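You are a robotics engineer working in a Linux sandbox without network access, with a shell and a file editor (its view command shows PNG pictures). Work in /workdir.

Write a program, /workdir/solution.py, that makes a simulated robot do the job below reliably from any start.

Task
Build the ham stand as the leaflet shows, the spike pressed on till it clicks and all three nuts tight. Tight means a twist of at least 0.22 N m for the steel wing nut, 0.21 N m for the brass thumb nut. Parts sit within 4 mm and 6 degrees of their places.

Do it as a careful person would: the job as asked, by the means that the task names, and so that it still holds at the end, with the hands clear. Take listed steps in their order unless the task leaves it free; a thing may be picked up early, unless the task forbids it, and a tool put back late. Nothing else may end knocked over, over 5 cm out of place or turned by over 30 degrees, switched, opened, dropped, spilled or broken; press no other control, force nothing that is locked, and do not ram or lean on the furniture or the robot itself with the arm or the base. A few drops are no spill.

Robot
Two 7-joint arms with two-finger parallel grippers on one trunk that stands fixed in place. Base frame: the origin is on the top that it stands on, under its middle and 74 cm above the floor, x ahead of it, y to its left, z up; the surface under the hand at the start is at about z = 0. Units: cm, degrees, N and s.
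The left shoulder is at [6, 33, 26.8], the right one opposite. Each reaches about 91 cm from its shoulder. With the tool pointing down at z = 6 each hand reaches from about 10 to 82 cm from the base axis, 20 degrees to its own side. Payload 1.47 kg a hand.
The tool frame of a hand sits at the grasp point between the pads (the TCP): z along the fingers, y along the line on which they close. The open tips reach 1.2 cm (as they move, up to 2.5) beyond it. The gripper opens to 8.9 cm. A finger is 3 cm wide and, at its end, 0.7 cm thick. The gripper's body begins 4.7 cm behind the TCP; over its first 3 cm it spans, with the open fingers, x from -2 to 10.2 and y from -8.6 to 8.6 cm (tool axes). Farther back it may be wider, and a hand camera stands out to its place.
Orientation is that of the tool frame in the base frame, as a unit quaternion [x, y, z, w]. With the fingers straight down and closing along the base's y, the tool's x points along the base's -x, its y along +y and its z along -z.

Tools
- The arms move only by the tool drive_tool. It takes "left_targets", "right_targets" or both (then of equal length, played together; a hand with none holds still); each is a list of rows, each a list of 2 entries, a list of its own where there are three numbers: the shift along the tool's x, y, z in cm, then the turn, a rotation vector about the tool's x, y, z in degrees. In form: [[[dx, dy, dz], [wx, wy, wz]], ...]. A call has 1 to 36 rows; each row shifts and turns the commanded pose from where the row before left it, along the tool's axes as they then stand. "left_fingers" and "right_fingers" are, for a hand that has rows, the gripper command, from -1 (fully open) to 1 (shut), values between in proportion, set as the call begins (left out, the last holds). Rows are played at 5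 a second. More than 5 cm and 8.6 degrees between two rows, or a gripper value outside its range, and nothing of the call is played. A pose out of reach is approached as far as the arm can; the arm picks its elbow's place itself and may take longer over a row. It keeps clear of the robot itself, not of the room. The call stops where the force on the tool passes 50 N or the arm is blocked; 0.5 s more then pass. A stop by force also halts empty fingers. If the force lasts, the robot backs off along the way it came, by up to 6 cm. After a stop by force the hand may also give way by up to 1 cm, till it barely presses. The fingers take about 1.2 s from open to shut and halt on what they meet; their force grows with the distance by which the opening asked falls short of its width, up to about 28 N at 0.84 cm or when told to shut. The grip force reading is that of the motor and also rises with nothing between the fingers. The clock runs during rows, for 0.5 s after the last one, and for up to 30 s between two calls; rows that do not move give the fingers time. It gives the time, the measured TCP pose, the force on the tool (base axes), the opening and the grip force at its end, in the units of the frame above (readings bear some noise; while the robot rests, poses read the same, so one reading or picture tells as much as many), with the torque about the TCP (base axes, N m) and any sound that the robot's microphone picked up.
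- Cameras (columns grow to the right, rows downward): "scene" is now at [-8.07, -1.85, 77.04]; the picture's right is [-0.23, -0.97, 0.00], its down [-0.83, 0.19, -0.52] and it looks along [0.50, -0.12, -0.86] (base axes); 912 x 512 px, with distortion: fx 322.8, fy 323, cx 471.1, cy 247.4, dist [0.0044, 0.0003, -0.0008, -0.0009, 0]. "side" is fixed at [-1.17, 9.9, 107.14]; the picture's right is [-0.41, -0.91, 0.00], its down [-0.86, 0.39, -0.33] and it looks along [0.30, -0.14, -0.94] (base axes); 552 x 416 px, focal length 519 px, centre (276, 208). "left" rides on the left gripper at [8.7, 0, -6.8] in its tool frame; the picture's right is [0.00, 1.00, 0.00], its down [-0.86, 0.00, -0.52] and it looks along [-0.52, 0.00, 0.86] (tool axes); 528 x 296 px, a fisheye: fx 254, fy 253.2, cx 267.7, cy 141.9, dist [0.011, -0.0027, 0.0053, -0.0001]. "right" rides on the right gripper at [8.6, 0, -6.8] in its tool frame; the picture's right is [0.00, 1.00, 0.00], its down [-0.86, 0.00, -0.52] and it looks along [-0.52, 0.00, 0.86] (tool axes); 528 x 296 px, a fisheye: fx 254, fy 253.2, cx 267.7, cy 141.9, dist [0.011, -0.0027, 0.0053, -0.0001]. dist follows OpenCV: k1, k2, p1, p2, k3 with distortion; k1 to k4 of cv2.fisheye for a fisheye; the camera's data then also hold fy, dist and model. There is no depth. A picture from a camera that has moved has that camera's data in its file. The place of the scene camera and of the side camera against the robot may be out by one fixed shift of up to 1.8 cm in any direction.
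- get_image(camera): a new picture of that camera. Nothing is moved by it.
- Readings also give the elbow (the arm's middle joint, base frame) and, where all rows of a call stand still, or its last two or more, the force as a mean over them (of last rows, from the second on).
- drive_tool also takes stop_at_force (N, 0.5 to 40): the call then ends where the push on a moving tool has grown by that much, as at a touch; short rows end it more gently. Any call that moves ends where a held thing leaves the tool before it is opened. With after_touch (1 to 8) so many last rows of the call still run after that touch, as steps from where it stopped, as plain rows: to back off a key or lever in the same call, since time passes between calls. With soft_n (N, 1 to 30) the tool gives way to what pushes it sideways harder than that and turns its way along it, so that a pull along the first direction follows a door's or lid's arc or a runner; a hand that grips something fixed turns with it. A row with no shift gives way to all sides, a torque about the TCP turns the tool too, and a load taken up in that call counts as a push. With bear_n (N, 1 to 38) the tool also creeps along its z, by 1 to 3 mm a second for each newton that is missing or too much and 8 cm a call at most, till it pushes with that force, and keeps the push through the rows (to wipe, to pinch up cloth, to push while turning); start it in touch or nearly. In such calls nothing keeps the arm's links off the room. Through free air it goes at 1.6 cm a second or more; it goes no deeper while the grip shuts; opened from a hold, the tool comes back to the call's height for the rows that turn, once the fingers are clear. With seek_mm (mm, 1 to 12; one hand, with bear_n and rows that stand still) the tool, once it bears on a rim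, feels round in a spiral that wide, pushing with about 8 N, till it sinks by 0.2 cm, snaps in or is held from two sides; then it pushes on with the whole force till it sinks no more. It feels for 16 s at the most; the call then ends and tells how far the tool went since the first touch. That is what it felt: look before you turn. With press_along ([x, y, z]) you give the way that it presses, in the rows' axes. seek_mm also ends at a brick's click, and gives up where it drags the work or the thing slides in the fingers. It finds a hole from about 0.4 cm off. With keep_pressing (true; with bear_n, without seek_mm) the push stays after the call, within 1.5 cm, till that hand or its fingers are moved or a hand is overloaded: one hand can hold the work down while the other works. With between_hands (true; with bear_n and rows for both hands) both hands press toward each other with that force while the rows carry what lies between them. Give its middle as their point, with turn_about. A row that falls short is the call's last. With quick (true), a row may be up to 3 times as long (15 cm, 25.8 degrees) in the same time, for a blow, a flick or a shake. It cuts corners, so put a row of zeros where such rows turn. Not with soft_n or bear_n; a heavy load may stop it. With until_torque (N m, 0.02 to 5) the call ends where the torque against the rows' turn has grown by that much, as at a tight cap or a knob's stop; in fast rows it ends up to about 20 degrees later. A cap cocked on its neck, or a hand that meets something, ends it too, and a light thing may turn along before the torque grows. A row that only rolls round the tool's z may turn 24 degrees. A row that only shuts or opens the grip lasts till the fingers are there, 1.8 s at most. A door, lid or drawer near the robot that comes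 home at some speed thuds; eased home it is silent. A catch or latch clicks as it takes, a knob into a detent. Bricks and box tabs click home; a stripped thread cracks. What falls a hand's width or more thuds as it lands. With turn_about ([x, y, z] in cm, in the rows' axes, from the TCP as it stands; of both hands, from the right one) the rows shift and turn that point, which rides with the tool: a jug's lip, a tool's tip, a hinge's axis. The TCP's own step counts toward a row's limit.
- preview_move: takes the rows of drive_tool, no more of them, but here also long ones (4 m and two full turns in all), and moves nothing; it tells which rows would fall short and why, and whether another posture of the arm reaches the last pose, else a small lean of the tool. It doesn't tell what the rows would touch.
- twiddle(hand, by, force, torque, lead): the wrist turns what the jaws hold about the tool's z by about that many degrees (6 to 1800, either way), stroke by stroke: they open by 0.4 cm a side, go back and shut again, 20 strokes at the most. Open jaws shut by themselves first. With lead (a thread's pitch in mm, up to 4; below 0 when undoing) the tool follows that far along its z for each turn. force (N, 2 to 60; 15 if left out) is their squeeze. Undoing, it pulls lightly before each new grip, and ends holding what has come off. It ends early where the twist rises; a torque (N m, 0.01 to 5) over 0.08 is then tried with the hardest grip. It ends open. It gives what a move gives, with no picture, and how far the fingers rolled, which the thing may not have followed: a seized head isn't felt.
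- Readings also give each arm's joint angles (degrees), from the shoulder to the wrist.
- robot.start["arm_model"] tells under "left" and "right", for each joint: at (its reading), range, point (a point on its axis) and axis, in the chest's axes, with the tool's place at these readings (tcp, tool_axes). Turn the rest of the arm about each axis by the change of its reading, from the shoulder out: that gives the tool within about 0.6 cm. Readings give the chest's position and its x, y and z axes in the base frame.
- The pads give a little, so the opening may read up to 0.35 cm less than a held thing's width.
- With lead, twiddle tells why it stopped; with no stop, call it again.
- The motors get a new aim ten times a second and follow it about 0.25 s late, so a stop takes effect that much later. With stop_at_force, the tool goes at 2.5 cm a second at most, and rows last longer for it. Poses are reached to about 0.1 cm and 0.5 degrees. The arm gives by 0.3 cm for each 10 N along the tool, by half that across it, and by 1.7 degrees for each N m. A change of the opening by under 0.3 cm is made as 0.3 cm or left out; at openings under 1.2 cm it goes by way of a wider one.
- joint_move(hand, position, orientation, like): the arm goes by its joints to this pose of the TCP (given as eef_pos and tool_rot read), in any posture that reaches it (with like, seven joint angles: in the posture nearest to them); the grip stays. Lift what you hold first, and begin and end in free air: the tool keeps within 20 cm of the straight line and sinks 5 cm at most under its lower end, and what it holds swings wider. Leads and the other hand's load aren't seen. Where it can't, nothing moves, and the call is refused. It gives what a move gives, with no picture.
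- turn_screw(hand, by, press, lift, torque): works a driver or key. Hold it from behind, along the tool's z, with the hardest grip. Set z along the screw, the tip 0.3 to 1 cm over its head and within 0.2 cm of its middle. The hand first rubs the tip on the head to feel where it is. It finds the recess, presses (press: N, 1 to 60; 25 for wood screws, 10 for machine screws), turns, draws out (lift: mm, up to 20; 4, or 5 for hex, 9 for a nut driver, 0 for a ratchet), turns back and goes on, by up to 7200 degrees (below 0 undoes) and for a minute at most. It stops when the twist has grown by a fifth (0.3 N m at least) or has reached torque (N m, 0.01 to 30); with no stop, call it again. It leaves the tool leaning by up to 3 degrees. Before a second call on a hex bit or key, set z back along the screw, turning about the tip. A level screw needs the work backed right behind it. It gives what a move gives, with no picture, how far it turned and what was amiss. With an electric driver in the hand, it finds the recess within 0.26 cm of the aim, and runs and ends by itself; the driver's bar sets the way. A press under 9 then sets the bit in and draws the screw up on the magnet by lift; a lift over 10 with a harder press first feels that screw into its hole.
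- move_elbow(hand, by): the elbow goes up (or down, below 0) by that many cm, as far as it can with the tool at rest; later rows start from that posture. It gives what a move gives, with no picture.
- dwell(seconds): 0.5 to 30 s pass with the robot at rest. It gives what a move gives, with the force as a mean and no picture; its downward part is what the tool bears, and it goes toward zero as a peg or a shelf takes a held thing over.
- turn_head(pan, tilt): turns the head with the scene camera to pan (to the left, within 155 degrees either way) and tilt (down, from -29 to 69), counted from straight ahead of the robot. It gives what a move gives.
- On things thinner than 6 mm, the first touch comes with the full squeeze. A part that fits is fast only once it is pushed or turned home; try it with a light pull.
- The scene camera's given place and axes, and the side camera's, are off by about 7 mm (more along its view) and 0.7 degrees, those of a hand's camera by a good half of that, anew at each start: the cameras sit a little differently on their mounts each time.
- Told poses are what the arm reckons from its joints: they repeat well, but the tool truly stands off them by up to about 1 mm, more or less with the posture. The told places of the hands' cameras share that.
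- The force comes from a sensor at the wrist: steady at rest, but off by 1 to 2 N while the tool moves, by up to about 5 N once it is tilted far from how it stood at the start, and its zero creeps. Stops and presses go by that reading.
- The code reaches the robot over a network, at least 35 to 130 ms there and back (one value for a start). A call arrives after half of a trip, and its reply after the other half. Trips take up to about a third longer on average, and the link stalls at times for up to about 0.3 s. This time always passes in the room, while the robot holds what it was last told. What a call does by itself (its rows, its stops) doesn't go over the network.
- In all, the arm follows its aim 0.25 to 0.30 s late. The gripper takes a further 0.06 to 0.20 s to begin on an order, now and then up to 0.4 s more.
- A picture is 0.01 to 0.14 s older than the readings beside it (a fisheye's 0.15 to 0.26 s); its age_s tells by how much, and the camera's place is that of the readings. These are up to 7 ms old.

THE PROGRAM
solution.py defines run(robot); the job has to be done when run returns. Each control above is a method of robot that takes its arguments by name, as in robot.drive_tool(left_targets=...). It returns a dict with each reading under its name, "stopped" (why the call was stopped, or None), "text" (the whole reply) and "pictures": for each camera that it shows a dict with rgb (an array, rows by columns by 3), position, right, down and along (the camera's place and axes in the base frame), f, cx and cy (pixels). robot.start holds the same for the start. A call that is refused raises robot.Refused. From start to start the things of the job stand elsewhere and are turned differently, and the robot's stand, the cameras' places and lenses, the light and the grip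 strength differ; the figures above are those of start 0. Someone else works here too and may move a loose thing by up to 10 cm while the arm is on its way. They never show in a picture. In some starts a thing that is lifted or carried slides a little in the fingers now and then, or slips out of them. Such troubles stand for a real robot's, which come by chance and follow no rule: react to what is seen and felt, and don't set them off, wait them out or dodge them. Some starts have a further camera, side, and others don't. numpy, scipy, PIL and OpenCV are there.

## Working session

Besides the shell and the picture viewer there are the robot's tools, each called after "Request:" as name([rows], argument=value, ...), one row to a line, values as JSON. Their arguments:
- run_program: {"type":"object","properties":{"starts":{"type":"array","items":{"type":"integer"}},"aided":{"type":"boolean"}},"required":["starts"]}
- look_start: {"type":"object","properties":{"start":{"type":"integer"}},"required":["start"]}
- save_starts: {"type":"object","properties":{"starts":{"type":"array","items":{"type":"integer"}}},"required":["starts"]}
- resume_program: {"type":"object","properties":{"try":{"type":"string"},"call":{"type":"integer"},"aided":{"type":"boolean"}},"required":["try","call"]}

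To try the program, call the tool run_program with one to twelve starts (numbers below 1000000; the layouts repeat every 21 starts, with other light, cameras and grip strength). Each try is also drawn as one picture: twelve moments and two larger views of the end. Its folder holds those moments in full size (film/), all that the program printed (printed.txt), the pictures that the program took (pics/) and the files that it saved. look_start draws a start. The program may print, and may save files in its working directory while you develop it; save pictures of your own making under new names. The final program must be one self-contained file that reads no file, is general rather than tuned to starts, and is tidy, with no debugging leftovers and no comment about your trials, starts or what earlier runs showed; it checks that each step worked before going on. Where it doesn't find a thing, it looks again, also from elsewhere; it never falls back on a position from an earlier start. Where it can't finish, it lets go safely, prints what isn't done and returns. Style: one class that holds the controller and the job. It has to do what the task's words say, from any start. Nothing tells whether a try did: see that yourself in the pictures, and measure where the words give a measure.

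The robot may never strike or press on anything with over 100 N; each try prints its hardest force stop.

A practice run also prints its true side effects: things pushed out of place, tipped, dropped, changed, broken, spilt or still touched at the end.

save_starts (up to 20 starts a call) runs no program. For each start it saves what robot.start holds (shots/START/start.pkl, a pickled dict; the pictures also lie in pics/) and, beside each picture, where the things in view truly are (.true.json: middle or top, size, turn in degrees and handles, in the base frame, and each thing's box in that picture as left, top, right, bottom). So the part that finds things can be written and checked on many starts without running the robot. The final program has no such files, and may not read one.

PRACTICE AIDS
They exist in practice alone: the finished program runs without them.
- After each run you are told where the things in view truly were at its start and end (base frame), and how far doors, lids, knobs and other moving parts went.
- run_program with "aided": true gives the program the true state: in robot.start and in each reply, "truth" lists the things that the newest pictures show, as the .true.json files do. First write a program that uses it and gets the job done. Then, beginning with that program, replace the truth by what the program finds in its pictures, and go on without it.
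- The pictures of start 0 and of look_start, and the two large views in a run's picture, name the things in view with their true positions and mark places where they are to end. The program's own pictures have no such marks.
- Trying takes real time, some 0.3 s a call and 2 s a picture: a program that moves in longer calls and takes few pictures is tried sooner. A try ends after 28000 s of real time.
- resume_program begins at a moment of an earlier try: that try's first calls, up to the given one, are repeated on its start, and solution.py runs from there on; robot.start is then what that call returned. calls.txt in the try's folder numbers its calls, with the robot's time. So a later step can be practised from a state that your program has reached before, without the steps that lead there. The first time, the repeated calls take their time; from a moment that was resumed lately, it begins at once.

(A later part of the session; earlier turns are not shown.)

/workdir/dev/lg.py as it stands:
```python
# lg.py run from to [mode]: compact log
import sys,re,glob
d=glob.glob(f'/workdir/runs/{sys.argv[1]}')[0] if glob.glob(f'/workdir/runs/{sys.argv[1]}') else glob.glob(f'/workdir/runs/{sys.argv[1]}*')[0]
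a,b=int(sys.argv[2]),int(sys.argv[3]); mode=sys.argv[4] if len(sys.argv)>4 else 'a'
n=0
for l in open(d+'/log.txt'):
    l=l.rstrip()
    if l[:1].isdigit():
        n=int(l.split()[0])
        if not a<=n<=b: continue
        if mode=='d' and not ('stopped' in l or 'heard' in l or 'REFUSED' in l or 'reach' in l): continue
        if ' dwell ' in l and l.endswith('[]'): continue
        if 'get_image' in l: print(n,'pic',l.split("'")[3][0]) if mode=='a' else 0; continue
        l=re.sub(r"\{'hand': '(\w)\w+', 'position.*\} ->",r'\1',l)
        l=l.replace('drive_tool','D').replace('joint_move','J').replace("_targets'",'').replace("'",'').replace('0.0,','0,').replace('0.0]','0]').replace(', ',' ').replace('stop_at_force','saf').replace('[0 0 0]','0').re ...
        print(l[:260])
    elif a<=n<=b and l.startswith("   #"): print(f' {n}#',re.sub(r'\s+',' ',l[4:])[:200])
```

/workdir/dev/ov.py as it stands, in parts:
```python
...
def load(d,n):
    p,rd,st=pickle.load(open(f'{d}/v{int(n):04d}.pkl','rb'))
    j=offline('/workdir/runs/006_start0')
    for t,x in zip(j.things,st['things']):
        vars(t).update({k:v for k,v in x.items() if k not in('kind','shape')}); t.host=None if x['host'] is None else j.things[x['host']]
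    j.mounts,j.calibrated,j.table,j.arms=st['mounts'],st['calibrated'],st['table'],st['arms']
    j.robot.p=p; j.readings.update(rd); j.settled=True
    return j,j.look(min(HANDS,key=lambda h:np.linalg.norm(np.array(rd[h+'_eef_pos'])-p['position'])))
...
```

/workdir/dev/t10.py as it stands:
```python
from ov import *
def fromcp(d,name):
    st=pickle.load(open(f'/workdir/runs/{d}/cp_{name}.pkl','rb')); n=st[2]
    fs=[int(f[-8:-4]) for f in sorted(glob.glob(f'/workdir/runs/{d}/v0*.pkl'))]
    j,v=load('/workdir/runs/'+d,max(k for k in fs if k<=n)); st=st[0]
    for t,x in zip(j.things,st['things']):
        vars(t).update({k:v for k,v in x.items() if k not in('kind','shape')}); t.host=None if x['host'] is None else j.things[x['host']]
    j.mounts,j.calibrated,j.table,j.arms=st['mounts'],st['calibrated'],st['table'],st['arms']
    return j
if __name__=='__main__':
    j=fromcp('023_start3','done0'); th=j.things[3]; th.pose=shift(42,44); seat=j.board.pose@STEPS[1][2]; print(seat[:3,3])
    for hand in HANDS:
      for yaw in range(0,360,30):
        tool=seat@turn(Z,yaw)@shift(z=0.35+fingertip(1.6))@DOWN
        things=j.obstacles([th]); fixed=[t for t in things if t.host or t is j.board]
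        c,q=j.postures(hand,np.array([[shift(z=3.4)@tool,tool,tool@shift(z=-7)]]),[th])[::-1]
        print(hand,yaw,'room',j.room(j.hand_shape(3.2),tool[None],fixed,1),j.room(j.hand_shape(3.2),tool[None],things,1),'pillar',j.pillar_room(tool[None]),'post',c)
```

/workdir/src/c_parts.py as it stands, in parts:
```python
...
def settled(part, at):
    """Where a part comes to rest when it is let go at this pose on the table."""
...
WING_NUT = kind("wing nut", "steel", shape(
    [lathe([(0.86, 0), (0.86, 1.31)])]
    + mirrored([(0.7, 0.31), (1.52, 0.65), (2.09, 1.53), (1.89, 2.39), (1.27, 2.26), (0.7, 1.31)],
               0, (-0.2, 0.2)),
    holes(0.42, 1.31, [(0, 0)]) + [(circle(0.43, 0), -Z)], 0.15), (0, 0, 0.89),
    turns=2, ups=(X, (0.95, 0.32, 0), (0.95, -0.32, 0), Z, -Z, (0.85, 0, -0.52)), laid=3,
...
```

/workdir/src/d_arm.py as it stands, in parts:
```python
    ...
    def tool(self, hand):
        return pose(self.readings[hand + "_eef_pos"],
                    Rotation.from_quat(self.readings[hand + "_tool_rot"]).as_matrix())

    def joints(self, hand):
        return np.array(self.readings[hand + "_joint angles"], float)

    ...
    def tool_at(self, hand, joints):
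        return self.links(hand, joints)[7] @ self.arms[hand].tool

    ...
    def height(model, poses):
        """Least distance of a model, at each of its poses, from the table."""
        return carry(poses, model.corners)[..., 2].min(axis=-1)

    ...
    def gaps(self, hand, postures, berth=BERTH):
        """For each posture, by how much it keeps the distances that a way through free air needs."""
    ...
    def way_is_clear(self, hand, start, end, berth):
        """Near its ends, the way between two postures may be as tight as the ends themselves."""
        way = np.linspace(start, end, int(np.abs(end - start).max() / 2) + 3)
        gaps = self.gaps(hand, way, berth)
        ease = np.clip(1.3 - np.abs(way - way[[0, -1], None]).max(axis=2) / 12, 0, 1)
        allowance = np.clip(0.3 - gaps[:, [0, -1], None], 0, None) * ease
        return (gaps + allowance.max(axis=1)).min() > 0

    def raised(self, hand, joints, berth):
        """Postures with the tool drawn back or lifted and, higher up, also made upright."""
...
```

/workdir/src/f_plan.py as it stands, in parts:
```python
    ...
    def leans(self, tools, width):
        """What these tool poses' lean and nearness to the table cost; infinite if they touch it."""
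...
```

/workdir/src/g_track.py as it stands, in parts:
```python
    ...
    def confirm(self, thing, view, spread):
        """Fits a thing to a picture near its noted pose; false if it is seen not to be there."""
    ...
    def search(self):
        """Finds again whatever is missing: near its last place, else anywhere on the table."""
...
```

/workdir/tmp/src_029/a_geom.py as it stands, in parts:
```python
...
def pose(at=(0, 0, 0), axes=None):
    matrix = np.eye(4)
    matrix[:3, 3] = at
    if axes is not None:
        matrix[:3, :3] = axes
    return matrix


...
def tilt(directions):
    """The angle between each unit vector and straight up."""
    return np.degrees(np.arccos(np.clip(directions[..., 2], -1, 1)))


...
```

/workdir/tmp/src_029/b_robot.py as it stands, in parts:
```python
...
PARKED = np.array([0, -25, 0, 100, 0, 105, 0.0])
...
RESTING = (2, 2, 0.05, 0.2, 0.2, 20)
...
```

```bash
cd /workdir/dev; cat > sl.py <<'EOF'
import glob,re,sys,numpy as np
for d in sorted(glob.glob('/workdir/runs/0[23]*_start*')):
    if d.split('/')[-1]<sys.argv[1]: continue
    n=0
    try: L=open(d+'/log.txt')
    except: continue
    o=[]
    for l in L:
        if l[:1].isdigit(): n=l.split()[0]
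        if '# held' in l:
            g=re.findall(r'\[([^\]]*)\]',l); s=np.array(g[0].split(),float); r=np.array(g[1].split(),float)
            if np.linalg.norm(s)>.25 or np.linalg.norm(r)>3: o.append(f"{n}{l.split()[2][:3]}{re.search(r' (\d\.\d\d) ',l)[1][1:]}({s[0]:.1f},{s[2]:.1f},{r[1]:.0f})")
    if o: print(d.split('/')[-1][:3],d.split('start')[-1],' '.join(o[:12]))
EOF
python3 sl.py 026; python3 lg.py 030_start36 690 915 d | grep -v "confirm board\|upright\|preview\|held wing nut 0.[6-9]" | cut -c1-150
```

```text
026 12 129spi.92(-0.2,0.1,0)
027 14 634dri.71(-0.3,0.3,-0) 747dri.70(-0.3,0.3,1)
027 16 122cra.73(-0.1,0.3,-0) 151spi.98(-0.2,0.1,-0) 330spi.41(0.2,0.1,-22) 331spi.66(0.1,0.0,-6)
027 18 480spi.54(1.1,1.0,-6) 525spi.52(0.0,0.9,0) 571spi.54(0.0,1.1,0) 594spi.53(0.0,0.1,6) 617spi.55(0.0,-0.5,6)
027 23 253spi.78(0.8,0.2,-60)
027 24 318spi.78(-0.5,0.2,0)
028 25 511bra.90(-0.0,-0.3,-1) 556bra.78(-0.4,0.4,6) 632bra.82(-0.2,-0.3,-6) 855spa.82(0.1,0.3,6) 1078win.55(0.0,0.3,-0)
028 26 259spi.79(-0.2,0.1,0) 1344win.79(0.0,0.0,0) 1367win.79(0.0,0.2,0) 1393win.47(-0.1,0.2,0) 1397win.50(-0.0,-0.3,0)
028 27 96cra.86(-0.1,2.9,0) 106cra.92(-0.1,0.2,-0)
028 28 160spi.73(-0.3,0.1,-0) 672dri.72(-0.3,0.2,-1) 1268win.49(0.0,-0.3,-0) 1296win.78(-0.0,-0.1,-0) 1338win.82(-0.0,0.1,-0) 1419win.80(-0.1,0.1,-0) 1536win.78(0.0,0.2,-0) 1559win.65(-0.1,0.1,0) 1583win.53(0.0,-0.0,-0) 1606win.66(-0.1,0.0,-0) 1629win.81(0.0,0.0,-0)
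028 29 516upr.77(-0.1,-0.2,1)
028 30 521dri.84(-0.4,0.3,-0) 601dri.84(-0.5,0.5,0)
028 32 467upr.83(0.0,2.2,-0)
028 33 815bra.80(0.3,0.9,0) 905sad.85(-0.0,0.4,0) 1516win.53(0.4,0.0,0)
028 34 311spi.93(-0.2,0.1,-0)
029 0 128win.77(-0.3,0.1,0)
029 12 151win.65(0.0,-0.1,0)
029 17 579spi.85(-0.3,0.1,-0)
030 35 555sad.85(-0.0,0.4,-0) 862win.86(0.1,0.1,0) 886win.70(-0.1,-0.1,0) 909win.75(0.1,-0.2,-0)
030 36 868win.49(0.0,-0.5,-0) 871win.44(0.0,-0.7,0) 960win.45(-0.0,-0.6,0)
030 37 223spi.74(-0.0,-0.0,-6) 228spi.69(-0.3,0.1,0) 523sad.79(-0.0,0.5,-0) 689win.73(-0.3,0.1,-0)
030 38 383dri.89(-0.0,-1.1,-2) 437dri.57(0.2,-0.1,6)
030 39 123spi.87(0.0,0.3,-0) 360bra.81(0.0,0.3,0)
030 40 566win.78(0.1,-0.3,-0)
030 41 98cra.80(-0.1,0.3,0) 360bra.82(0.1,0.4,-0) 567cla.85(0.0,0.3,-0) 747win.75(0.1,0.3,-0)
030 42 555win.45(0.9,1.3,-0) 620win.86(-0.0,0.1,-0)
 692#  confirm wing nut 0.95 [0.92 1. ] [-0. 0.02 0.03] [0.25 0.03 0.03]
 694#  gripped 4.2 4.18 26.9 [-0.4 0.9 0.2]
708 t=1150.5 D {left: 23x[[-0.09 0 0.04] 0] saf: 2} -> [41.98 25.62 2.63] [-0.6 0 0.7] [0.03 -0.05 0.1] 4.2 [stopped in row 10 (left hand): the force 
 708#  set down -0.033934357161272966
 712#  confirm wing nut 0.85 [0.7 1. ] [-0.01 0.18 -0.02] [-0.01 0.07 -1.82]
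 712#  plan wing nut right True 0.7 1.72 [ 23.02 -22.61 24.52] 0.0
 721#  confirm wing nut 0.74 [0.69 1. ] [-0.02 -0.11 0.01] [ 0.04 -0.01 0.24]
 724#  confirm wing nut 0.87 [0.68 1. ] [-0.03 -0. 0. ] [-0.03 0.01 0.02]
 726#  gripped 1.67 1.72 27.5 [ 0.9 0.1 -0.8]
 735#  held wing nut 0.51 [-0.01 0.07 0. ] [ 0.04 -0.03 -0.05]
 738#  held wing nut 0.45 [0.02 0.05 0. ] [ 0.02 -0. -0.04]
 739#  aimed [ 0.01 -0.01 1.54] [-0.15 0.26 -0.16] F[ 0.8 0.5 -0.9]
 740#  sunk [0. 0. 0.69] [-0.23 0.01 0.24] F[-0.9 0. 3.4]
743 t=1203.4 D {right: 13x[[0 0 -0.05] 0] saf: 4} -> [23.0 -22.44 27.9] [-0.4 0.9 -1.7] [-0.09 0.04 0] 1.6 [stopped in row 7 (right hand): the force o
 743#  catch -0.07000000000000028 0.019999999999999574 [-0.4 0.9 -1.7]
 743#  [cp in11 call 743]
 750#  stroke 0 0.57 False [-0.06, 0.01, -0.02] [ 0.3 0.4 -0.7] 1.6
 755#  stroke 1 0.51 False [-0.05, -0.03, -0.01] [ 0.5 1.6 -1.2] 1.6
 760#  stroke 2 0.45 False [-0.11, 0.04, 0.01] [ 0.2 0.3 -1.2] 1.6
 767#  stroke 3 0.39 False [-0.09, 0.07, -0.01] [ 1.2 0.6 -3.4] 1.6
 772#  stroke 4 0.32 False [-0.14, -0.02, 0.0] [ 0.8 1.2 -3.5] 1.6
 777#  stroke 5 0.26 False [-0.12, -0.01, -0.01] [ 1.2 0.9 -3.2] 1.6
 784#  stroke 6 0.2 False [-0.09, 0.06, -0.02] [ 1.1 0.6 -1. ] 1.6
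 789#  stroke 7 0.14 False [-0.1, 0.11, 0.01] [ 1.4 0.9 -3.5] 1.6
 794#  stroke 8 0.07 False [-0.11, 0.04, 0.01] [ 1.5 0.9 -3.2] 1.6
 801#  stroke 9 0.01 False [-0.09, -0.01, 0.0] [ 0.5 0.8 -1.3] 1.6
806 t=1375.9 D {right: 36x[0 [-0.02 0 4.99]] turn_about: [-0.06 -0.02 2.76] until_torque: 0.2} -> [22.92 -22.57 27.2] [-0.1 0.7 -1.2] [-0.23 0.08 -0.0
 807#  ramp 0.12 179.4
 808#  ramp 0.23 -180.0
 809#  ramp 0.22 -179.3
 810#  ramp 0.19 -179.0
 811#  ramp 0.23 -178.4
 812#  ramp 0.23 -177.9
 813#  ramp 0.26 -177.2
 814#  ramp 0.24 -176.6
 815#  ramp 0.27 -176.0
 816#  ramp 0.29 -175.4
 817#  ramp 0.33 -174.7
 818#  ramp 0.3 -174.2
 818#  stroke 10 0 True [-0.07, 0.04, 0.29] [ 0.6 0.4 -1.1] 1.6
 820#  [cp done11 call 820]
 820#  plan wing nut left False 10.3 4.18 [58. 24.51 0.36] 25.0
 828#  confirm wing nut 0.90 [0.92 1. ] [ 0.05 -0.08 -0.01] [-0.04 -0.01 0.01]
 831#  confirm wing nut 0.94 [0.92 1. ] [ 0.02 -0.01 0.02] [0.33 0.02 0.02]
 833#  gripped 4.2 4.18 27.6 [-0.2 0.5 0.2]
844 t=1434.0 D {left: 23x[[-0.08 0 0.05] 0] saf: 2} -> [57.98 25.55 2.76] [-0.5 0.5 0.5] [-0.04 -0.05 0.09] 4.2 [stopped in row 10 (left hand): the fo
 844#  set down -0.01094384616899885
 848#  confirm wing nut 0.86 [0.72 1. ] [-0.06 -0.03 -0. ] [0.02 0.01 0.2 ]
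 848#  plan wing nut left True 0.7 1.72 [ 31.52 -22.58 24.49] 0.0
 854#  confirm wing nut 0.82 [0.62 1. ] [ 0.01 -0.12 0. ] [-0. -0.02 -0.06]
 857#  confirm wing nut 0.88 [0.67 1. ] [ 0.01 -0.01 -0. ] [-0.01 0.04 -0.35]
 859#  gripped 1.67 1.72 28.0 [-0.4 0.8 0.3]
 868#  held wing nut 0.49 [ 0. -0.08 -0.52] [ 0.12 -0. 0.03]
 871#  held wing nut 0.44 [ 0. -0.04 -0.7 ] [ 0.15 0.13 -0.05]
 872#  aimed [-0.03 0.03 1.95] [-0.11 -0.27 0.09] F[-0.5 1.8 5.6]
 873#  sunk [-0.03 0.03 1.95] [-0.11 -0.27 -0.02] F[-0.3 2. 4.4]
 876#  held wing nut 0.44 [-0. -0.01 0. ] [ 0.02 0.02 -0.11]
 877#  aimed [-0.01 0.02 1.97] [-0.17 -0.48 -0.03] F[-0.7 2.2 8.7]
 878#  sunk [0.02 0.02 1.97] [-0.17 -0.36 -0.03] F[-0.4 1.3 3.5]
 881#  held wing nut 0.48 [-0. -0.01 0. ] [-0.12 -0.03 -0.12]
 882#  aimed [-0.07 0.06 1.98] [ 0.07 -0.43 0.1 ] F[1.4 1.9 8.6]
 883#  sunk [-0.09 0.08 1.94] [ 0.18 -0.54 0.21] F[0.7 1.6 3.5]
 886#  held wing nut 0.50 [ 0.02 -0.02 -0.01] [ 0.18 0.05 -0.24]
 887#  aimed [0.1 0.06 1.98] [ 0.09 -0.28 -0.45] F[0.6 1.6 7.3]
 888#  sunk [0.05 0.06 1.97] [ 0.09 -0.16 -0.45] F[0.6 1.1 3.4]
 891#  held wing nut 0.48 [ 0.02 -0.03 -0.01] [ 0.07 -0.05 0.1 ]
 892#  aimed [0.1 0.06 2. ] [ 0.29 0.01 -0.15] F[1.2 2.1 8.7]
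 893#  sunk [0.09 0.05 2.01] [ 0.29 0.01 -0.03] F[1.7 1.5 3.8]
 896#  held wing nut 0.47 [ 0.01 -0.03 0. ] [ 0.03 0.02 -0.14]
 897#  aimed [0. 0. 1.98] [ 0.17 -0.42 0.12] F[1.1 1.9 8.3]
 898#  sunk [-0.06 -0.01 1.98] [ 0.06 -0.19 0.13] F[1.8 1.8 3.6]
 901#  held wing nut 0.44 [ 0.04 -0.06 0.04] [-0.15 -0.09 0.05]
 902#  aimed [ 0.11 -0.05 1.98] [0.13 0.01 0.12] F[4. 2. 8.4]
 903#  sunk [0.02 0.05 1.94] [-0.44 -0.11 -0.11] F[1.8 1.4 3.3]
 906#  held wing nut 0.46 [ 0.06 -0.04 0.02] [ 0.01 -0.05 0.2 ]
 907#  aimed [0.08 0.15 1.95] [-0.48 -0.09 0.01] F[0.2 2.4 7.5]
 908#  sunk [0.06 0.15 1.95] [-0.6 -0.09 -0.1 ] F[0. 1.3 4. ]
 909#  SETBACK the wing nut does not go onto its seat
 912#  held wing nut 0.35 [-0.01 -0.06 -0.01] [0.01 0.07 0.13]
 912#  plan wing nut left False 8.0 1.72 [57.99 24. 1.25] 1.0
```

```bash
cd /workdir/dev; python3 lg.py 030_start35 918 933 d | cut -c1-150; python3 lg.py 030_start42 628 690 d | grep -v REFUSED | cut -c1-110; grep -a REFUSED ../runs/030_start42/log.txt | sed "s/{'hand.*'like'://" | python3 -c "
import sys,re
for l in sys.stdin: print(re.sub(r'(\.\d)\d+',r'\1',l.strip())[:130])" | head -14; grep -c REFUSED ../runs/030*/log.txt;  cat > t40.py <<'EOF'
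from ov import *
j,v=load('/workdir/runs/030_start40',703); hand='right'
goal=np.array([-117.28741363281061, 37.98841120596671, 60.0, 137.70855731802217, 41.837971151089135, 48.80938424988014, -138.6311799999097]); s=j.joints(hand); print(s,j.joints('left'),j.tool('left')[:3,3],j.tool_at(hand,goal)[0,:3,3],j.arms[hand].limits)
print(j.gaps(hand,np.array([s,goal]),.75).T)
for name,q in (('start',s),('goal',goal)):
    R=j.raised(hand,q,.75); print(name,len(R),[int(j.way_is_clear(hand,q,r,.75)) for r in R[1:]])
    hi=np.r_[q[0]+q[2],PARKED[1:6],q[6]]; print(hi,j.gaps(hand,hi[None],.75).T,j.way_is_clear(hand,q,hi,.75))
j,v=load('/workdir/runs/030_start42',663); print(j.joints('right'))
EOF
python3 t40.py; python3 ov.py a.png 3 1.5 '(40,296,120,400)' 1 030_start35 925 928 932
```

```text
 919#  confirm wing nut 0.68 [0.88 1. ] [ 0.16 0.22 -0.01] [ -0.94 -0.3 -18.99]
 919#  plan wing nut right False 10.5 2.33 [ 52.8 -52. 0.86] 90.0
922 t=None preview_move {right: 4x[[0 -0.02 1.75] [0 0 0]]} -> None None None None [every row is in reach]
 924#  confirm wing nut 0.59 [0.85 1. ] [-0.2 -0.22 -0.01] [ 0.13 0.04 18.98]
 927#  confirm wing nut 0.67 [0.71 1. ] [ 0.14 0.12 -0.02] [ 0.94 0.27 -18.99]
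929 t=1526.5 D {right: 1x[0 0] right_fingers: 1.0} -> [53.71 -52.56 3.61] [-1.4 0.7 0.2] [-0.12 -0.17 -0.02] 1.31 [stops so far: 1 the hardest at 50 N
 929#  gripped 1.31 2.33 27.4 [-1.4 0.7 0.2]
 932#  held wing nut 0.31 [0.03 0.02 0.03] [-0.01 -0. 0.05]
 932#  plan wing nut right False 0.4 2.33 [ 52.8 -52. 0.86] 90.0
 630#  confirm wing nut 0.68 [0.75 1. ] [-0.23 -0.23 -0.01] [ 2.01 0.26 -0. ]
 630#  plan wing nut right False 14.0 4.18 [ 37.64 -56.36 0.36] 25.0
635 t=None preview_move {right: 4x[[-0.01 0 1.74] [0 0 -0]]} -> None None None None [every row is in reach]
 637#  confirm wing nut 0.71 [0.91 1. ] [ 0.18 0.12 -0. ] [-0.25 -0.05 -0.05]
 640#  confirm wing nut 0.68 [0.85 1. ] [-0.05 -0.05 -0.02] [-3.3 -0.44 -0.04]
 642#  gripped 4.2 4.18 27.5 [ 0.2 -0.3 -0.3]
 645#  held wing nut 0.58 [ 0.03 0.06 -0.01] [-0.08 -0.02 -0.18]
 661#  SETBACK the right arm finds no clear way
 663#  held wing nut 0.61 [0.08 0.06 0.04] [-0.04 0. -0.17]
 663#  plan wing nut right False 7.9 4.18 [ 45.58 -56.42 0.43] 30.0
674 t=None preview_move {right: 3x[[-1.44 -0.02 0.85] [0 0 0]]} -> None None None None [every row is in reach]
 676#  held wing nut 0.61 [0.06 0.07 0.01] [-0.12 0.02 -0.17]
678 t=1135.0 D {right: 23x[[-0.08 0 0.05] 0] saf: 2} -> [44.83 -57.09 2.67] [-0.5 0.5 -0.1] [-0.01 -0.08 -0.12
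 678#  set down -0.007210789657493943
 682#  confirm wing nut 0.93 [0.77 1. ] [ 0.16 -0.09 -0. ] [ 0.01 0. -4.65]
 682#  plan wing nut right True 1.0 1.72 [ 22.83 -25.9 24.5 ] 0.0
686 t=None preview_move {right: 4x[[-0.01 0 1.75] [0 0 -0]]} -> None None None None [every row is in reach]
 688#  confirm wing nut 0.82 [0.73 1. ] [-0.01 0.02 -0. ] [-0.01 -0. -0.25]
646 joint_move REFUSED it found no way there; nothing moved  [-48.5, 16.2, 7.3, 115.7, -75.5, 10.0, -49.1]}
648 joint_move REFUSED it found no way there; nothing moved  [-53.1, 15.3, 12.3, 115.2, -63.8, 17.5, -54.7]}
650 joint_move REFUSED it found no way there; nothing moved  [-59.5, 14.0, 19.4, 114.8, -51.8, 25.6, -60.5]}
652 joint_move REFUSED it found no way there; nothing moved  [-33.8, 33.6, -20.8, 105.8, -59.9, 8.3, -38.5]}
654 joint_move REFUSED it found no way there; nothing moved  [-52.8, 21.4, 7.8, 105.9, -53.2, 27.4, -41.3]}
656 joint_move REFUSED it found no way there; nothing moved  [-47.6, 31.0, -5.0, 99.9, -54.1, 19.6, -24.9]}
658 joint_move REFUSED it found no way there; nothing moved  [-52.1, 30.8, -0.5, 100.3, -47.2, 23.2, -28.5]}
660 joint_move REFUSED it found no way there; nothing moved  [-54.0, 36.1, -4.0, 94.7, -52.3, 20.0, -13.7]}
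664 joint_move REFUSED it found no way there; nothing moved  [-56.8, 29.1, -0.6, 99.7, -38.5, 22.2, -20.6]}
666 joint_move REFUSED it found no way there; nothing moved  [-58.6, 33.2, -5.7, 93.1, -46.5, 18.4, -1.3]}
668 joint_move REFUSED it found no way there; nothing moved  [-61.6, 30.9, -1.8, 95.9, -37.4, 21.2, -10.1]}
../runs/030_start35/log.txt:0
../runs/030_start36/log.txt:0
../runs/030_start37/log.txt:0
../runs/030_start38/log.txt:1
../runs/030_start39/log.txt:0
../runs/030_start40/log.txt:3
../runs/030_start41/log.txt:1
../runs/030_start42/log.txt:11
[  0.4 -39.7 -47.  170.8 139.8 -46.5  17.8] [-10.1 -24.8   0.   99.8   0.1 105.1  71.8] [36.66 38.38 47.24] [ 41.12 -52.88   7.95] [[-175. -116. -175.   -3. -175.  -95. -175.]
 [ 175.  118.  175.  181.  175.  178.  175.]]
[[ 0.25 40.28  3.    3.25  4.49  3.25  4.21]
 [ 7.5  47.54  6.33  3.25  4.8   3.25  4.27]]
start 4 [1, 1, 1]
[-46.6 -25.    0.  100.    0.  105.   17.8] [[ 7.5  40.23  0.94  3.25 44.12  3.25 43.84]] True
goal 17 [1, 1, 1, 1, 1, 1, 1, 1, 1, 1, 1, 1, 1, 1, 1, 1]
[ -57.29  -25.      0.    100.      0.    105.   -138.63] [[ 7.5  40.65  0.1   3.25 44.12  3.25 43.84]] False
[-19.9  63.8 -61.3  81.5 -82.5 -20.4  40. ]Traceback (most recent call last):
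  File "/workdir/dev/ov.py", line 26, in <module>
    j,v=load(d,n); im=draw(j,v,sc,on=on=='1')
        ~~~~^^^^^
  File "/workdir/dev/ov.py", line 4, in load
    p,rd,st=pickle.load(open(f'{d}/v{int(n):04d}.pkl','rb'))
                        ~~~~^^^^^^^^^^^^^^^^^^^^^^^^^^^^^^^
FileNotFoundError: [Errno 2] No such file or directory: '/workdir/runs/030_start35/v0925.pkl'
```

```bash
cd /workdir/dev; python3 lg.py 030_start35 840 919 d | grep -v preview | cut -c1-130; python3 ov.py a.png 3 2.5 '(60,230,160,360)' 1 030_start35 919 924 927;  python3 lg.py 030_start42 631 650 a | cut -c1-150 | grep -v "#\|pic"
```

```text
 840#  ramp 0.24 15.7
 841#  ramp 0.24 16.3
 842#  ramp 0.25 16.9
 843#  ramp 0.28 17.5
 844#  ramp 0.3 18.0
 845#  ramp 0.28 18.5
 846#  ramp 0.33 19.2
 846#  stroke 11 0 True [-0.04, -0.11, 0.36] [-1.2 0.4 0.4] 1.6
 848#  [cp done11 call 848]
 848#  plan wing nut right False 9.9 2.33 [ 40.8 -60. 0.86] 90.0
 854#  confirm wing nut 0.72 [0.77 1. ] [-0.02 -0.05 -0.01] [-1.1 0.41 18.99]
 857#  confirm wing nut 0.51 [0.74 1. ] [-0.13 -0.27 -0.01] [ 0.98 -0.55 -0.03]
 859#  gripped 2.32 2.33 27.9 [-1.4 0.8 3.8]
 862#  held wing nut 0.86 [ 0.15 -0.01 0.12] [ -0.08 0.05 -12.6 ]
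 862#  plan wing nut right False 0.3 2.33 [ 40.8 -60. 0.86] 90.0
 866#  held wing nut 0.86 [-0.02 -0.02 0. ] [-0.17 -0.02 -0.12]
868 t=1426.8 D {right: 23x[[0.01 0 0.09] 0] saf: 2} -> [41.96 -60.2 3.03] [-1.0 0.7 0.2] [-0.09 -0.11 0.02] 2.32 [stopped in row 1
 868#  set down -0.11958624733161216
 872#  confirm wing nut 0.66 [0.87 1. ] [-0.01 -0.55 -0. ] [-0.15 0.04 19.04]
 872#  plan wing nut right False 9.9 2.33 [ 42.84 -59.16 0.86] 90.0
 878#  confirm wing nut 0.60 [0.85 1. ] [ 0.07 -0.02 -0.02] [-0.94 0.18 0.07]
 881#  confirm wing nut 0.58 [0.93 1. ] [-0. 0.21 0.02] [-3.18 1.24 18.91]
 883#  gripped 2.32 2.33 27.9 [-1.4 1.2 -0.2]
 886#  held wing nut 0.70 [-0.06 0.05 -0.1 ] [ -0.09 0.05 -12.69]
 886#  plan wing nut right False 0.3 2.33 [ 42.84 -59.16 0.86] 90.0
 890#  held wing nut 0.68 [-0.04 -0.01 -0.02] [-0.06 0.05 0.08]
892 t=1469.3 D {right: 23x[[-0.01 0 0.09] 0] saf: 2} -> [42.05 -59.82 3.04] [-1.0 0.4 1.1] [-0.04 -0.11 0.04] 2.32 [stopped in row
 892#  set down 0.08728679395319183
 896#  confirm wing nut 0.57 [0.78 1. ] [-0.31 0.27 -0. ] [-2.22 0.09 19.01]
 896#  plan wing nut right False 10.2 2.33 [ 54.84 -52.84 0.86] 90.0
 901#  confirm wing nut 0.52 [0.83 1. ] [-0.13 0.07 -0.02] [-0.66 0.11 0.08]
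 904#  confirm wing nut 0.62 [0.81 1. ] [ 0.2 -0.12 0.01] [ 2.55 -0.51 0. ]
 906#  gripped 2.37 2.33 27.9 [-0.8 0.6 0.7]
 909#  held wing nut 0.75 [ 0.06 -0.01 -0.24] [ 0.03 -0.03 6.28]
 909#  plan wing nut right False 3.2 2.33 [ 54.84 -52.84 0.86] 90.0
 913#  held wing nut 0.83 [-0.03 0.02 0.03] [-0.03 0.02 0.23]
915 t=1507.3 D {right: 23x[[0.02 0 0.09] 0] saf: 2} -> [53.76 -52.37 2.98] [-1.1 0.9 0.3] [-0.1 -0.15 0.01] 2.37 [stopped in row 9
 915#  set down 0.1576224947423368
 919#  confirm wing nut 0.68 [0.88 1. ] [ 0.16 0.22 -0.01] [ -0.94 -0.3 -18.99]
 919#  plan wing nut right False 10.5 2.33 [ 52.8 -52. 0.86] 90.0
631 t=1039.2 D {right: 1x[0 0] right_fingers: -0.30033745781777266} -> [36.71 -53.16 9.83] [-0.1 -0.2 -0.8] [0.05 -0.04 0] 5.75 []
632 t=1041.1 J r [46.33 -65.36 15.22] [0.2 -0.4 -0.9] [0.01 0 0.01] 5.75 []
633 t=1042.9 J r [52.45 -58.06 15.07] [0.1 -0.1 -0.6] [0 -0.03 0.02] 5.75 []
634 t=1044.7 J r [36.62 -52.85 9.79] [0.3 -0.3 -1.4] [0.08 0.01 0] 5.75 []
635 t=None preview_move {right: 4x[[-0.01 0 1.74] [0 0 -0]]} -> None None None None [every row is in reach]
638 t=1048.5 D {right: 3x[[0.01 0.06 1.35] [0 0 0]] saf: 6} -> [37.14 -52.35 5.78] [-0.1 -0.2 -0.8] [0.05 -0.03 0.01] 5.75 []
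641 t=1051.6 D {right: 6x[[-0.01 -0.01 0.5] [0 -0.09 0.56]] saf: 6} -> [37.43 -52.19 2.8] [-0.1 -0.1 -0.7] [0.03 -0.02 0.02] 5.75 []
642 t=1053.5 D {right: 1x[0 0] right_fingers: 1.0} -> [37.42 -52.19 2.83] [0.2 -0.3 -0.3] [0.07 0.02 0.02] 4.2 []
643 t=1056.0 D {right: 6x[[0 0.11 -0.83] 0] saf: 14} -> [37.43 -52.16 7.81] [0 0 -1.0] [0.03 -0.01 0] 4.2 []
646 J REFUSED it found no way there; nothing moved {hand: right position: [55.70258912593822 -72.63657923026948 20.11180728879752] orientation: [0.715
647 t=1065.0 D {right: 12x[[-0.84 0.5 -0.02] [-0.91 -1.54 0.68]] saf: 10} -> [48.42 -56.08 8.9] [0.1 -0.1 -1.1] [0.01 -0.05 0.01] 4.2 []
648 J REFUSED it found no way there; nothing moved {hand: right position: [53.76759901034769 -74.74910149330283 20.83659449513395] orientation: [0.766
649 t=1071.4 D {right: 11x[[-0.93 0.27 -0.04] [-0.27 -1.56 1.15]] saf: 10} -> [55.09 -63.32 13.06] [-0.3 -0.6 -0.9] [0.05 -0.07 0.07] 4.2 []
650 J REFUSED it found no way there; nothing moved {hand: right position: [51.45235602060892 -75.56291652210524 21.324105937563132] orientation: [0.81
```

View /workdir/tmp/a.png

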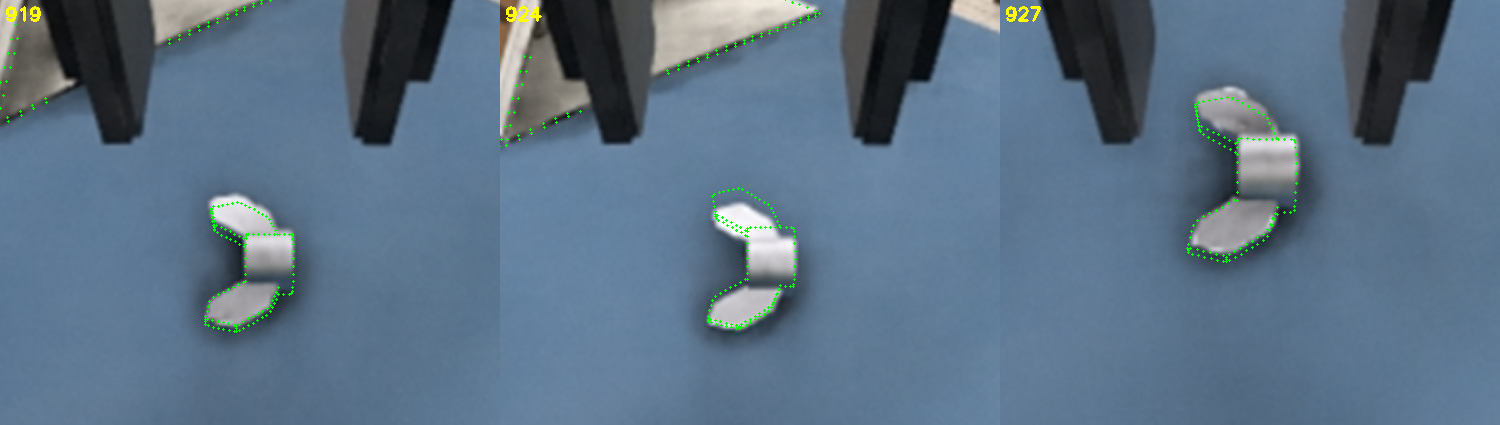

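```bash
cd /workdir/dev; cat t36.py; cat > t41.py <<'EOF'
from ov import *
import time
for n in (872,896,919):
    j,v=load('/workdir/runs/030_start35',n); th=[t for t in j.things if t.kind is WING_NUT and not t.done][0]
    j.confirm(th,v,RESTING); print(n,th.pose[2],j.height(th.shape,th.pose))
    for at in (th.pose,settled(WING_NUT,th.pose)):
      print('  ',at[2].round(3))
      for g in WING_NUT.grips:
        tools=(at@WING_NUT.symmetries)@g.tools[:,None]; c=j.leans(tools,g.width); ok=np.isfinite(c)
        ang=np.degrees(np.arctan2(-g.tools[:,2,2],np.hypot(g.tools[:,0,2],g.tools[:,1,2])))
        print('     ',g.width,ok.sum(),ang[ok.any(axis=1)].max(initial=-99).round())
print([ (round(a),round(b,1),round(tilt(c[:3,2])),c[2,:2].round(1).tolist()) for a,b,c in WING_NUT.stances if a<5])
EOF
python3 t41.py
```

```text
from t10 import *
import time
d,n,ix,step=sys.argv[1],int(sys.argv[2]),int(sys.argv[3]),int(sys.argv[4])
j,v=load('/workdir/runs/'+d,n); th=j.things[ix]; th.hand=None
th.pose=settled(th.kind,th.pose); print(th.pose[:3,2:].T)
kind,hk,seat=STEPS[step]; S=next(t for t in j.things if t.kind is hk).pose@seat
oc=j.cheapest
def ch(hand,thing,tools,costs,*w):
    r=oc(hand,thing,tools,costs,*w); print('  cheapest',hand,tools.shape[:2],'in',np.isfinite(costs).any(axis=1).sum(),'out',np.isfinite(r[0]).sum(),'loaded',w[2]); return r
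j.cheapest=ch
op=j.plan
def pl(*a,**k):
    print('plan',len(a[3]),[round(tilt(s[1][:3,2])) for s in a[3]]); r=op(*a,**k); print('->',r and round(r.cost,1))
    pl.n+=1
    if pl.n>1: sys.exit()
    return r
pl.n=0; j.plan=pl
j.plan_staging(th,S)
872 [-0.98  0.2  -0.    0.86] 0.0
   [-0.98  0.2  -0.    0.86]
      1.72 0 -99.0
      4.18 0 -99.0
      2.33 362 -0.0
      4.09 0 -99.0
      4.09 0 -99.0
      3.64 52 11.0
      3.64 52 11.0
   [-0.99  0.13  0.    0.85]
      1.72 0 -99.0
      4.18 68 20.0
      2.33 356 -0.0
      4.09 0 -99.0
      4.09 0 -99.0
      3.64 146 27.0
      3.64 146 27.0
896 [-0.98  0.2  -0.    0.86] 0.0
   [-0.98  0.2  -0.    0.86]
      1.72 0 -99.0
      4.18 0 -99.0
      2.33 362 -0.0
      4.09 0 -99.0
      4.09 0 -99.0
      3.64 52 11.0
      3.64 52 11.0
   [-0.99  0.13  0.    0.85]
      1.72 0 -99.0
      4.18 68 20.0
      2.33 356 -0.0
      4.09 0 -99.0
      4.09 0 -99.0
      3.64 146 27.0
      3.64 146 27.0
919 [-0.9  -0.45  0.    1.11] 0.0
   [-0.9  -0.45  0.    1.11]
      1.72 0 -99.0
      4.18 0 -99.0
      2.33 572 -0.0
      4.09 0 -99.0
      4.09 0 -99.0
      3.64 0 -99.0
      3.64 0 -99.0
   [-0.99 -0.13 -0.    0.85]
      1.72 0 -99.0
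      4.18 60 15.0
      2.33 356 -0.0
      4.09 0 -99.0
      4.09 0 -99.0
      3.64 148 27.0
      3.64 148 27.0
[(0, np.float64(0.0), 0, [0.0, 0.0]), (0, np.float64(0.6), 5, [0.0, 0.1]), (0, np.float64(1.2), 10, [0.0, 0.2]), (0, np.float64(1.9), 15, [0.0, 0.3]), (0, np.float64(2.5), 20, [0.0, 0.3]), (0, np.float64(3.1), 25, [0.0, 0.4]), (0, np.float64(3.8), 30, [0.0, 0.5]), (0, np.float64(4.4), 35, [0.0, 0.6]), (0, np.float64(5.0), 40, [0.0, 0.6]), (0, np.float64(5.0), 40, [0.0, -0.6]), (0, np.float64(4.4), 35, [0.0, -0.6]), (0, np.float64(3.8), 30, [0.0, -0.5]), (0, np.float64(3.1), 25, [0.0, -0.4]), (0, np.float64(2.5), 20, [0.0, -0.3]), (0, np.float64(1.9), 15, [0.0, -0.3]), (0, np.float64(1.2), 10, [0.0, -0.2]), (0, np.float64(0.6), 5, [0.0, -0.1]), (0, np.float64(0.0), 0, [0.0, 0.0]), (0, np.float64(0.6), 5, [-0.1, 0.0]), (0, np.float64(1.2), 10, [-0.2, 0.0]), (0, np.float64(1.9), 15, [-0.3, 0.0]), (0, np.float64(2.5), 20, [-0.3, 0.0]), (0, np.float64(3.1), 25, [-0.4, 0.0]), (0, np.float64(3.8), 30, [-0.5, 0.0]), (0, np.float64(3.8), 30, [0.5, 0.0]), (0, np.float64(3.1), 25, [0.4, 0.0]), (0, np.float64(2.5), 20, [0.3, 0.0]), (0, np.float64(1.9), 15, [0.3, 0.0]), (0, np.float64(1.2), 10, [0.2, 0.0]), (0, np.float64(0.6), 5, [0.1, 0.0])]
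```

```bash
cd /workdir/dev; cat > rf.py <<'EOF'
import glob,re,sys,numpy as np
np.set_printoptions(precision=0,suppress=True,linewidth=150)
ok=[];
for d in sorted(glob.glob('/workdir/runs/0[23]*_start*')):
    if d.split('/')[-1]<sys.argv[1]: continue
    try: L=open(d+'/log.txt')
    except: continue
    last={}; prev=False
    for l in L:
        if 'joint_move' not in l: continue
        h=re.search(r"'hand': '(\w)",l)[1]; q=np.array(eval(re.search(r"'like': (\[[^\]]*\])",l)[1]))
        if 'REFUSED' in l:
            if not prev: print(d.split('/')[-1][:3],d.split('start')[-1],l.split()[0],h,last.get(h),q,l.split('REFUSED')[1][:22])
            prev=True
        else:
            if h in last: ok.append((last[h],q))
            last[h]=q; prev=False
ok=np.array(ok); print(len(ok),'cross',((ok[:,0,5]<0)&(ok[:,1,5]>0)).sum(),((ok[:,0,5]>0)&(ok[:,1,5]<0)).sum(),'end near',(np.abs(ok[:,1,5])<25).sum(), 'flip-flip',((ok[:,0,5]<0)&(ok[:,1,5]<0)).sum())
for a,b in ok[(ok[:,0,5]<0)&(ok[:,1,5]>0)][:8]: print(a,b)
EOF
python3 rf.py 026
```

```text
027 24 435 r [-46.  -6.   0.  98.  65.  90. -93.] [ -42.   26.    0.  126.   80.   67. -149.]  it found no way there
027 24 1051 l [ 39.  60.  30.  62.  -7.  33. 144.] [ 72.  38.   0.  62.  -0.  80. -13.]  it found no way there
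027 24 1057 l [ 39.  60.  30.  62.  -7.  33. 144.] [ 75.  57.   0.  40.  -6. 117. -11.]  it found no way there
028 25 198 l [-100.   29.   60.  146.   28.   65. -146.] [-40. -25.   0. 100.   0. 105. -90.]  it found no way there
028 25 277 r [ 47.   3. -15.  96.   9.  83. 116.] [104.  31. -30.  92.  17.  62. 141.]  it found no way there
028 26 1103 r [  3. -35. -45. 165. 140. -48. 101.] [-53.  -5.   6. 141.  93.  12. -11.]  it found no way there
028 27 680 l [-102.  -68.    0.  135.   -1.  117.  -16.] [-102.  -80.    0.  155.   -1.  109.  -16.]  it found no way there
028 28 506 l [ -60.   50.   60.  128.  -24.   98. -147.] [-58.  10.  34. 129.  -1.  90. -30.]  it found no way there
028 28 663 l [-58.  16.   0. 128.   8.  81.   7.] [ -44.   18.    0.  116.   59.   63. -127.]  it found no way there
028 28 1036 l [72. 44.  0. 73. 14. 71. 57.] [  79.   -3.    0.   98.  -15.   82. -100.]  it found no way there
028 32 914 r [ 50. -10. -46. 111.   1.  89. -35.] [ 50.  10. -95.  95.   0.  95. -35.]  it found no way there
028 33 729 l [ 37.  -8.  -0. 101.  -0.  96.  -5.] [ 83.  10.   0. 101.  -0.  88.  -0.]  it found no way there
029 17 705 r [ 74.  26.   0. 116. -68.  47. -54.] [ 76.  26.   5.  91. -52.  66. -76.]  it found no way there
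029 8 587 r [ 68.  11. -47.  87.  -3. 100. -47.] [ 86.  14.   0.  79.  -4. 106. -13.]  it found no way there
030 38 81 r [   9.   19.   60.   92.  -21.   65. -164.] [-40. -25.   0. 100.   0. 105. -90.]  it found no way there
030 40 710 r [  1. -46. -45. 170. 141. -54.  16.] [ 26.  -6. -51. 136. 130.   3. -25.]  it found no way there
030 41 583 r [111.   2. -30.  89.   6.  90.  69.] [111.  15. -30. 124.  17.  47.  58.]  it found no way there
030 42 646 r [  -3.   22.  -45.  120. -148.  -48.  -21.] [-49.  16.   7. 116. -76.  10. -49.]  it found no way there
8439 cross 4 4 end near 33 flip-flip 4
[  3. -35. -45. 165. 140. -48. 101.] [-45.   8.  -8. 132.  59.  30. -65.]
[  19.  -47.   45.  163. -131.  -49.  -47.] [  29.  -19.   25.  148. -106.   17.   44.]
[  1. -46. -45. 170. 141. -54.  16.] [ 48.  13. -48.  98. 102.  61. -48.]
[-14.  50. -68. 107. -55. -19.  32.] [-57.  37.  -4. 100.  -7.  29. -34.]
```

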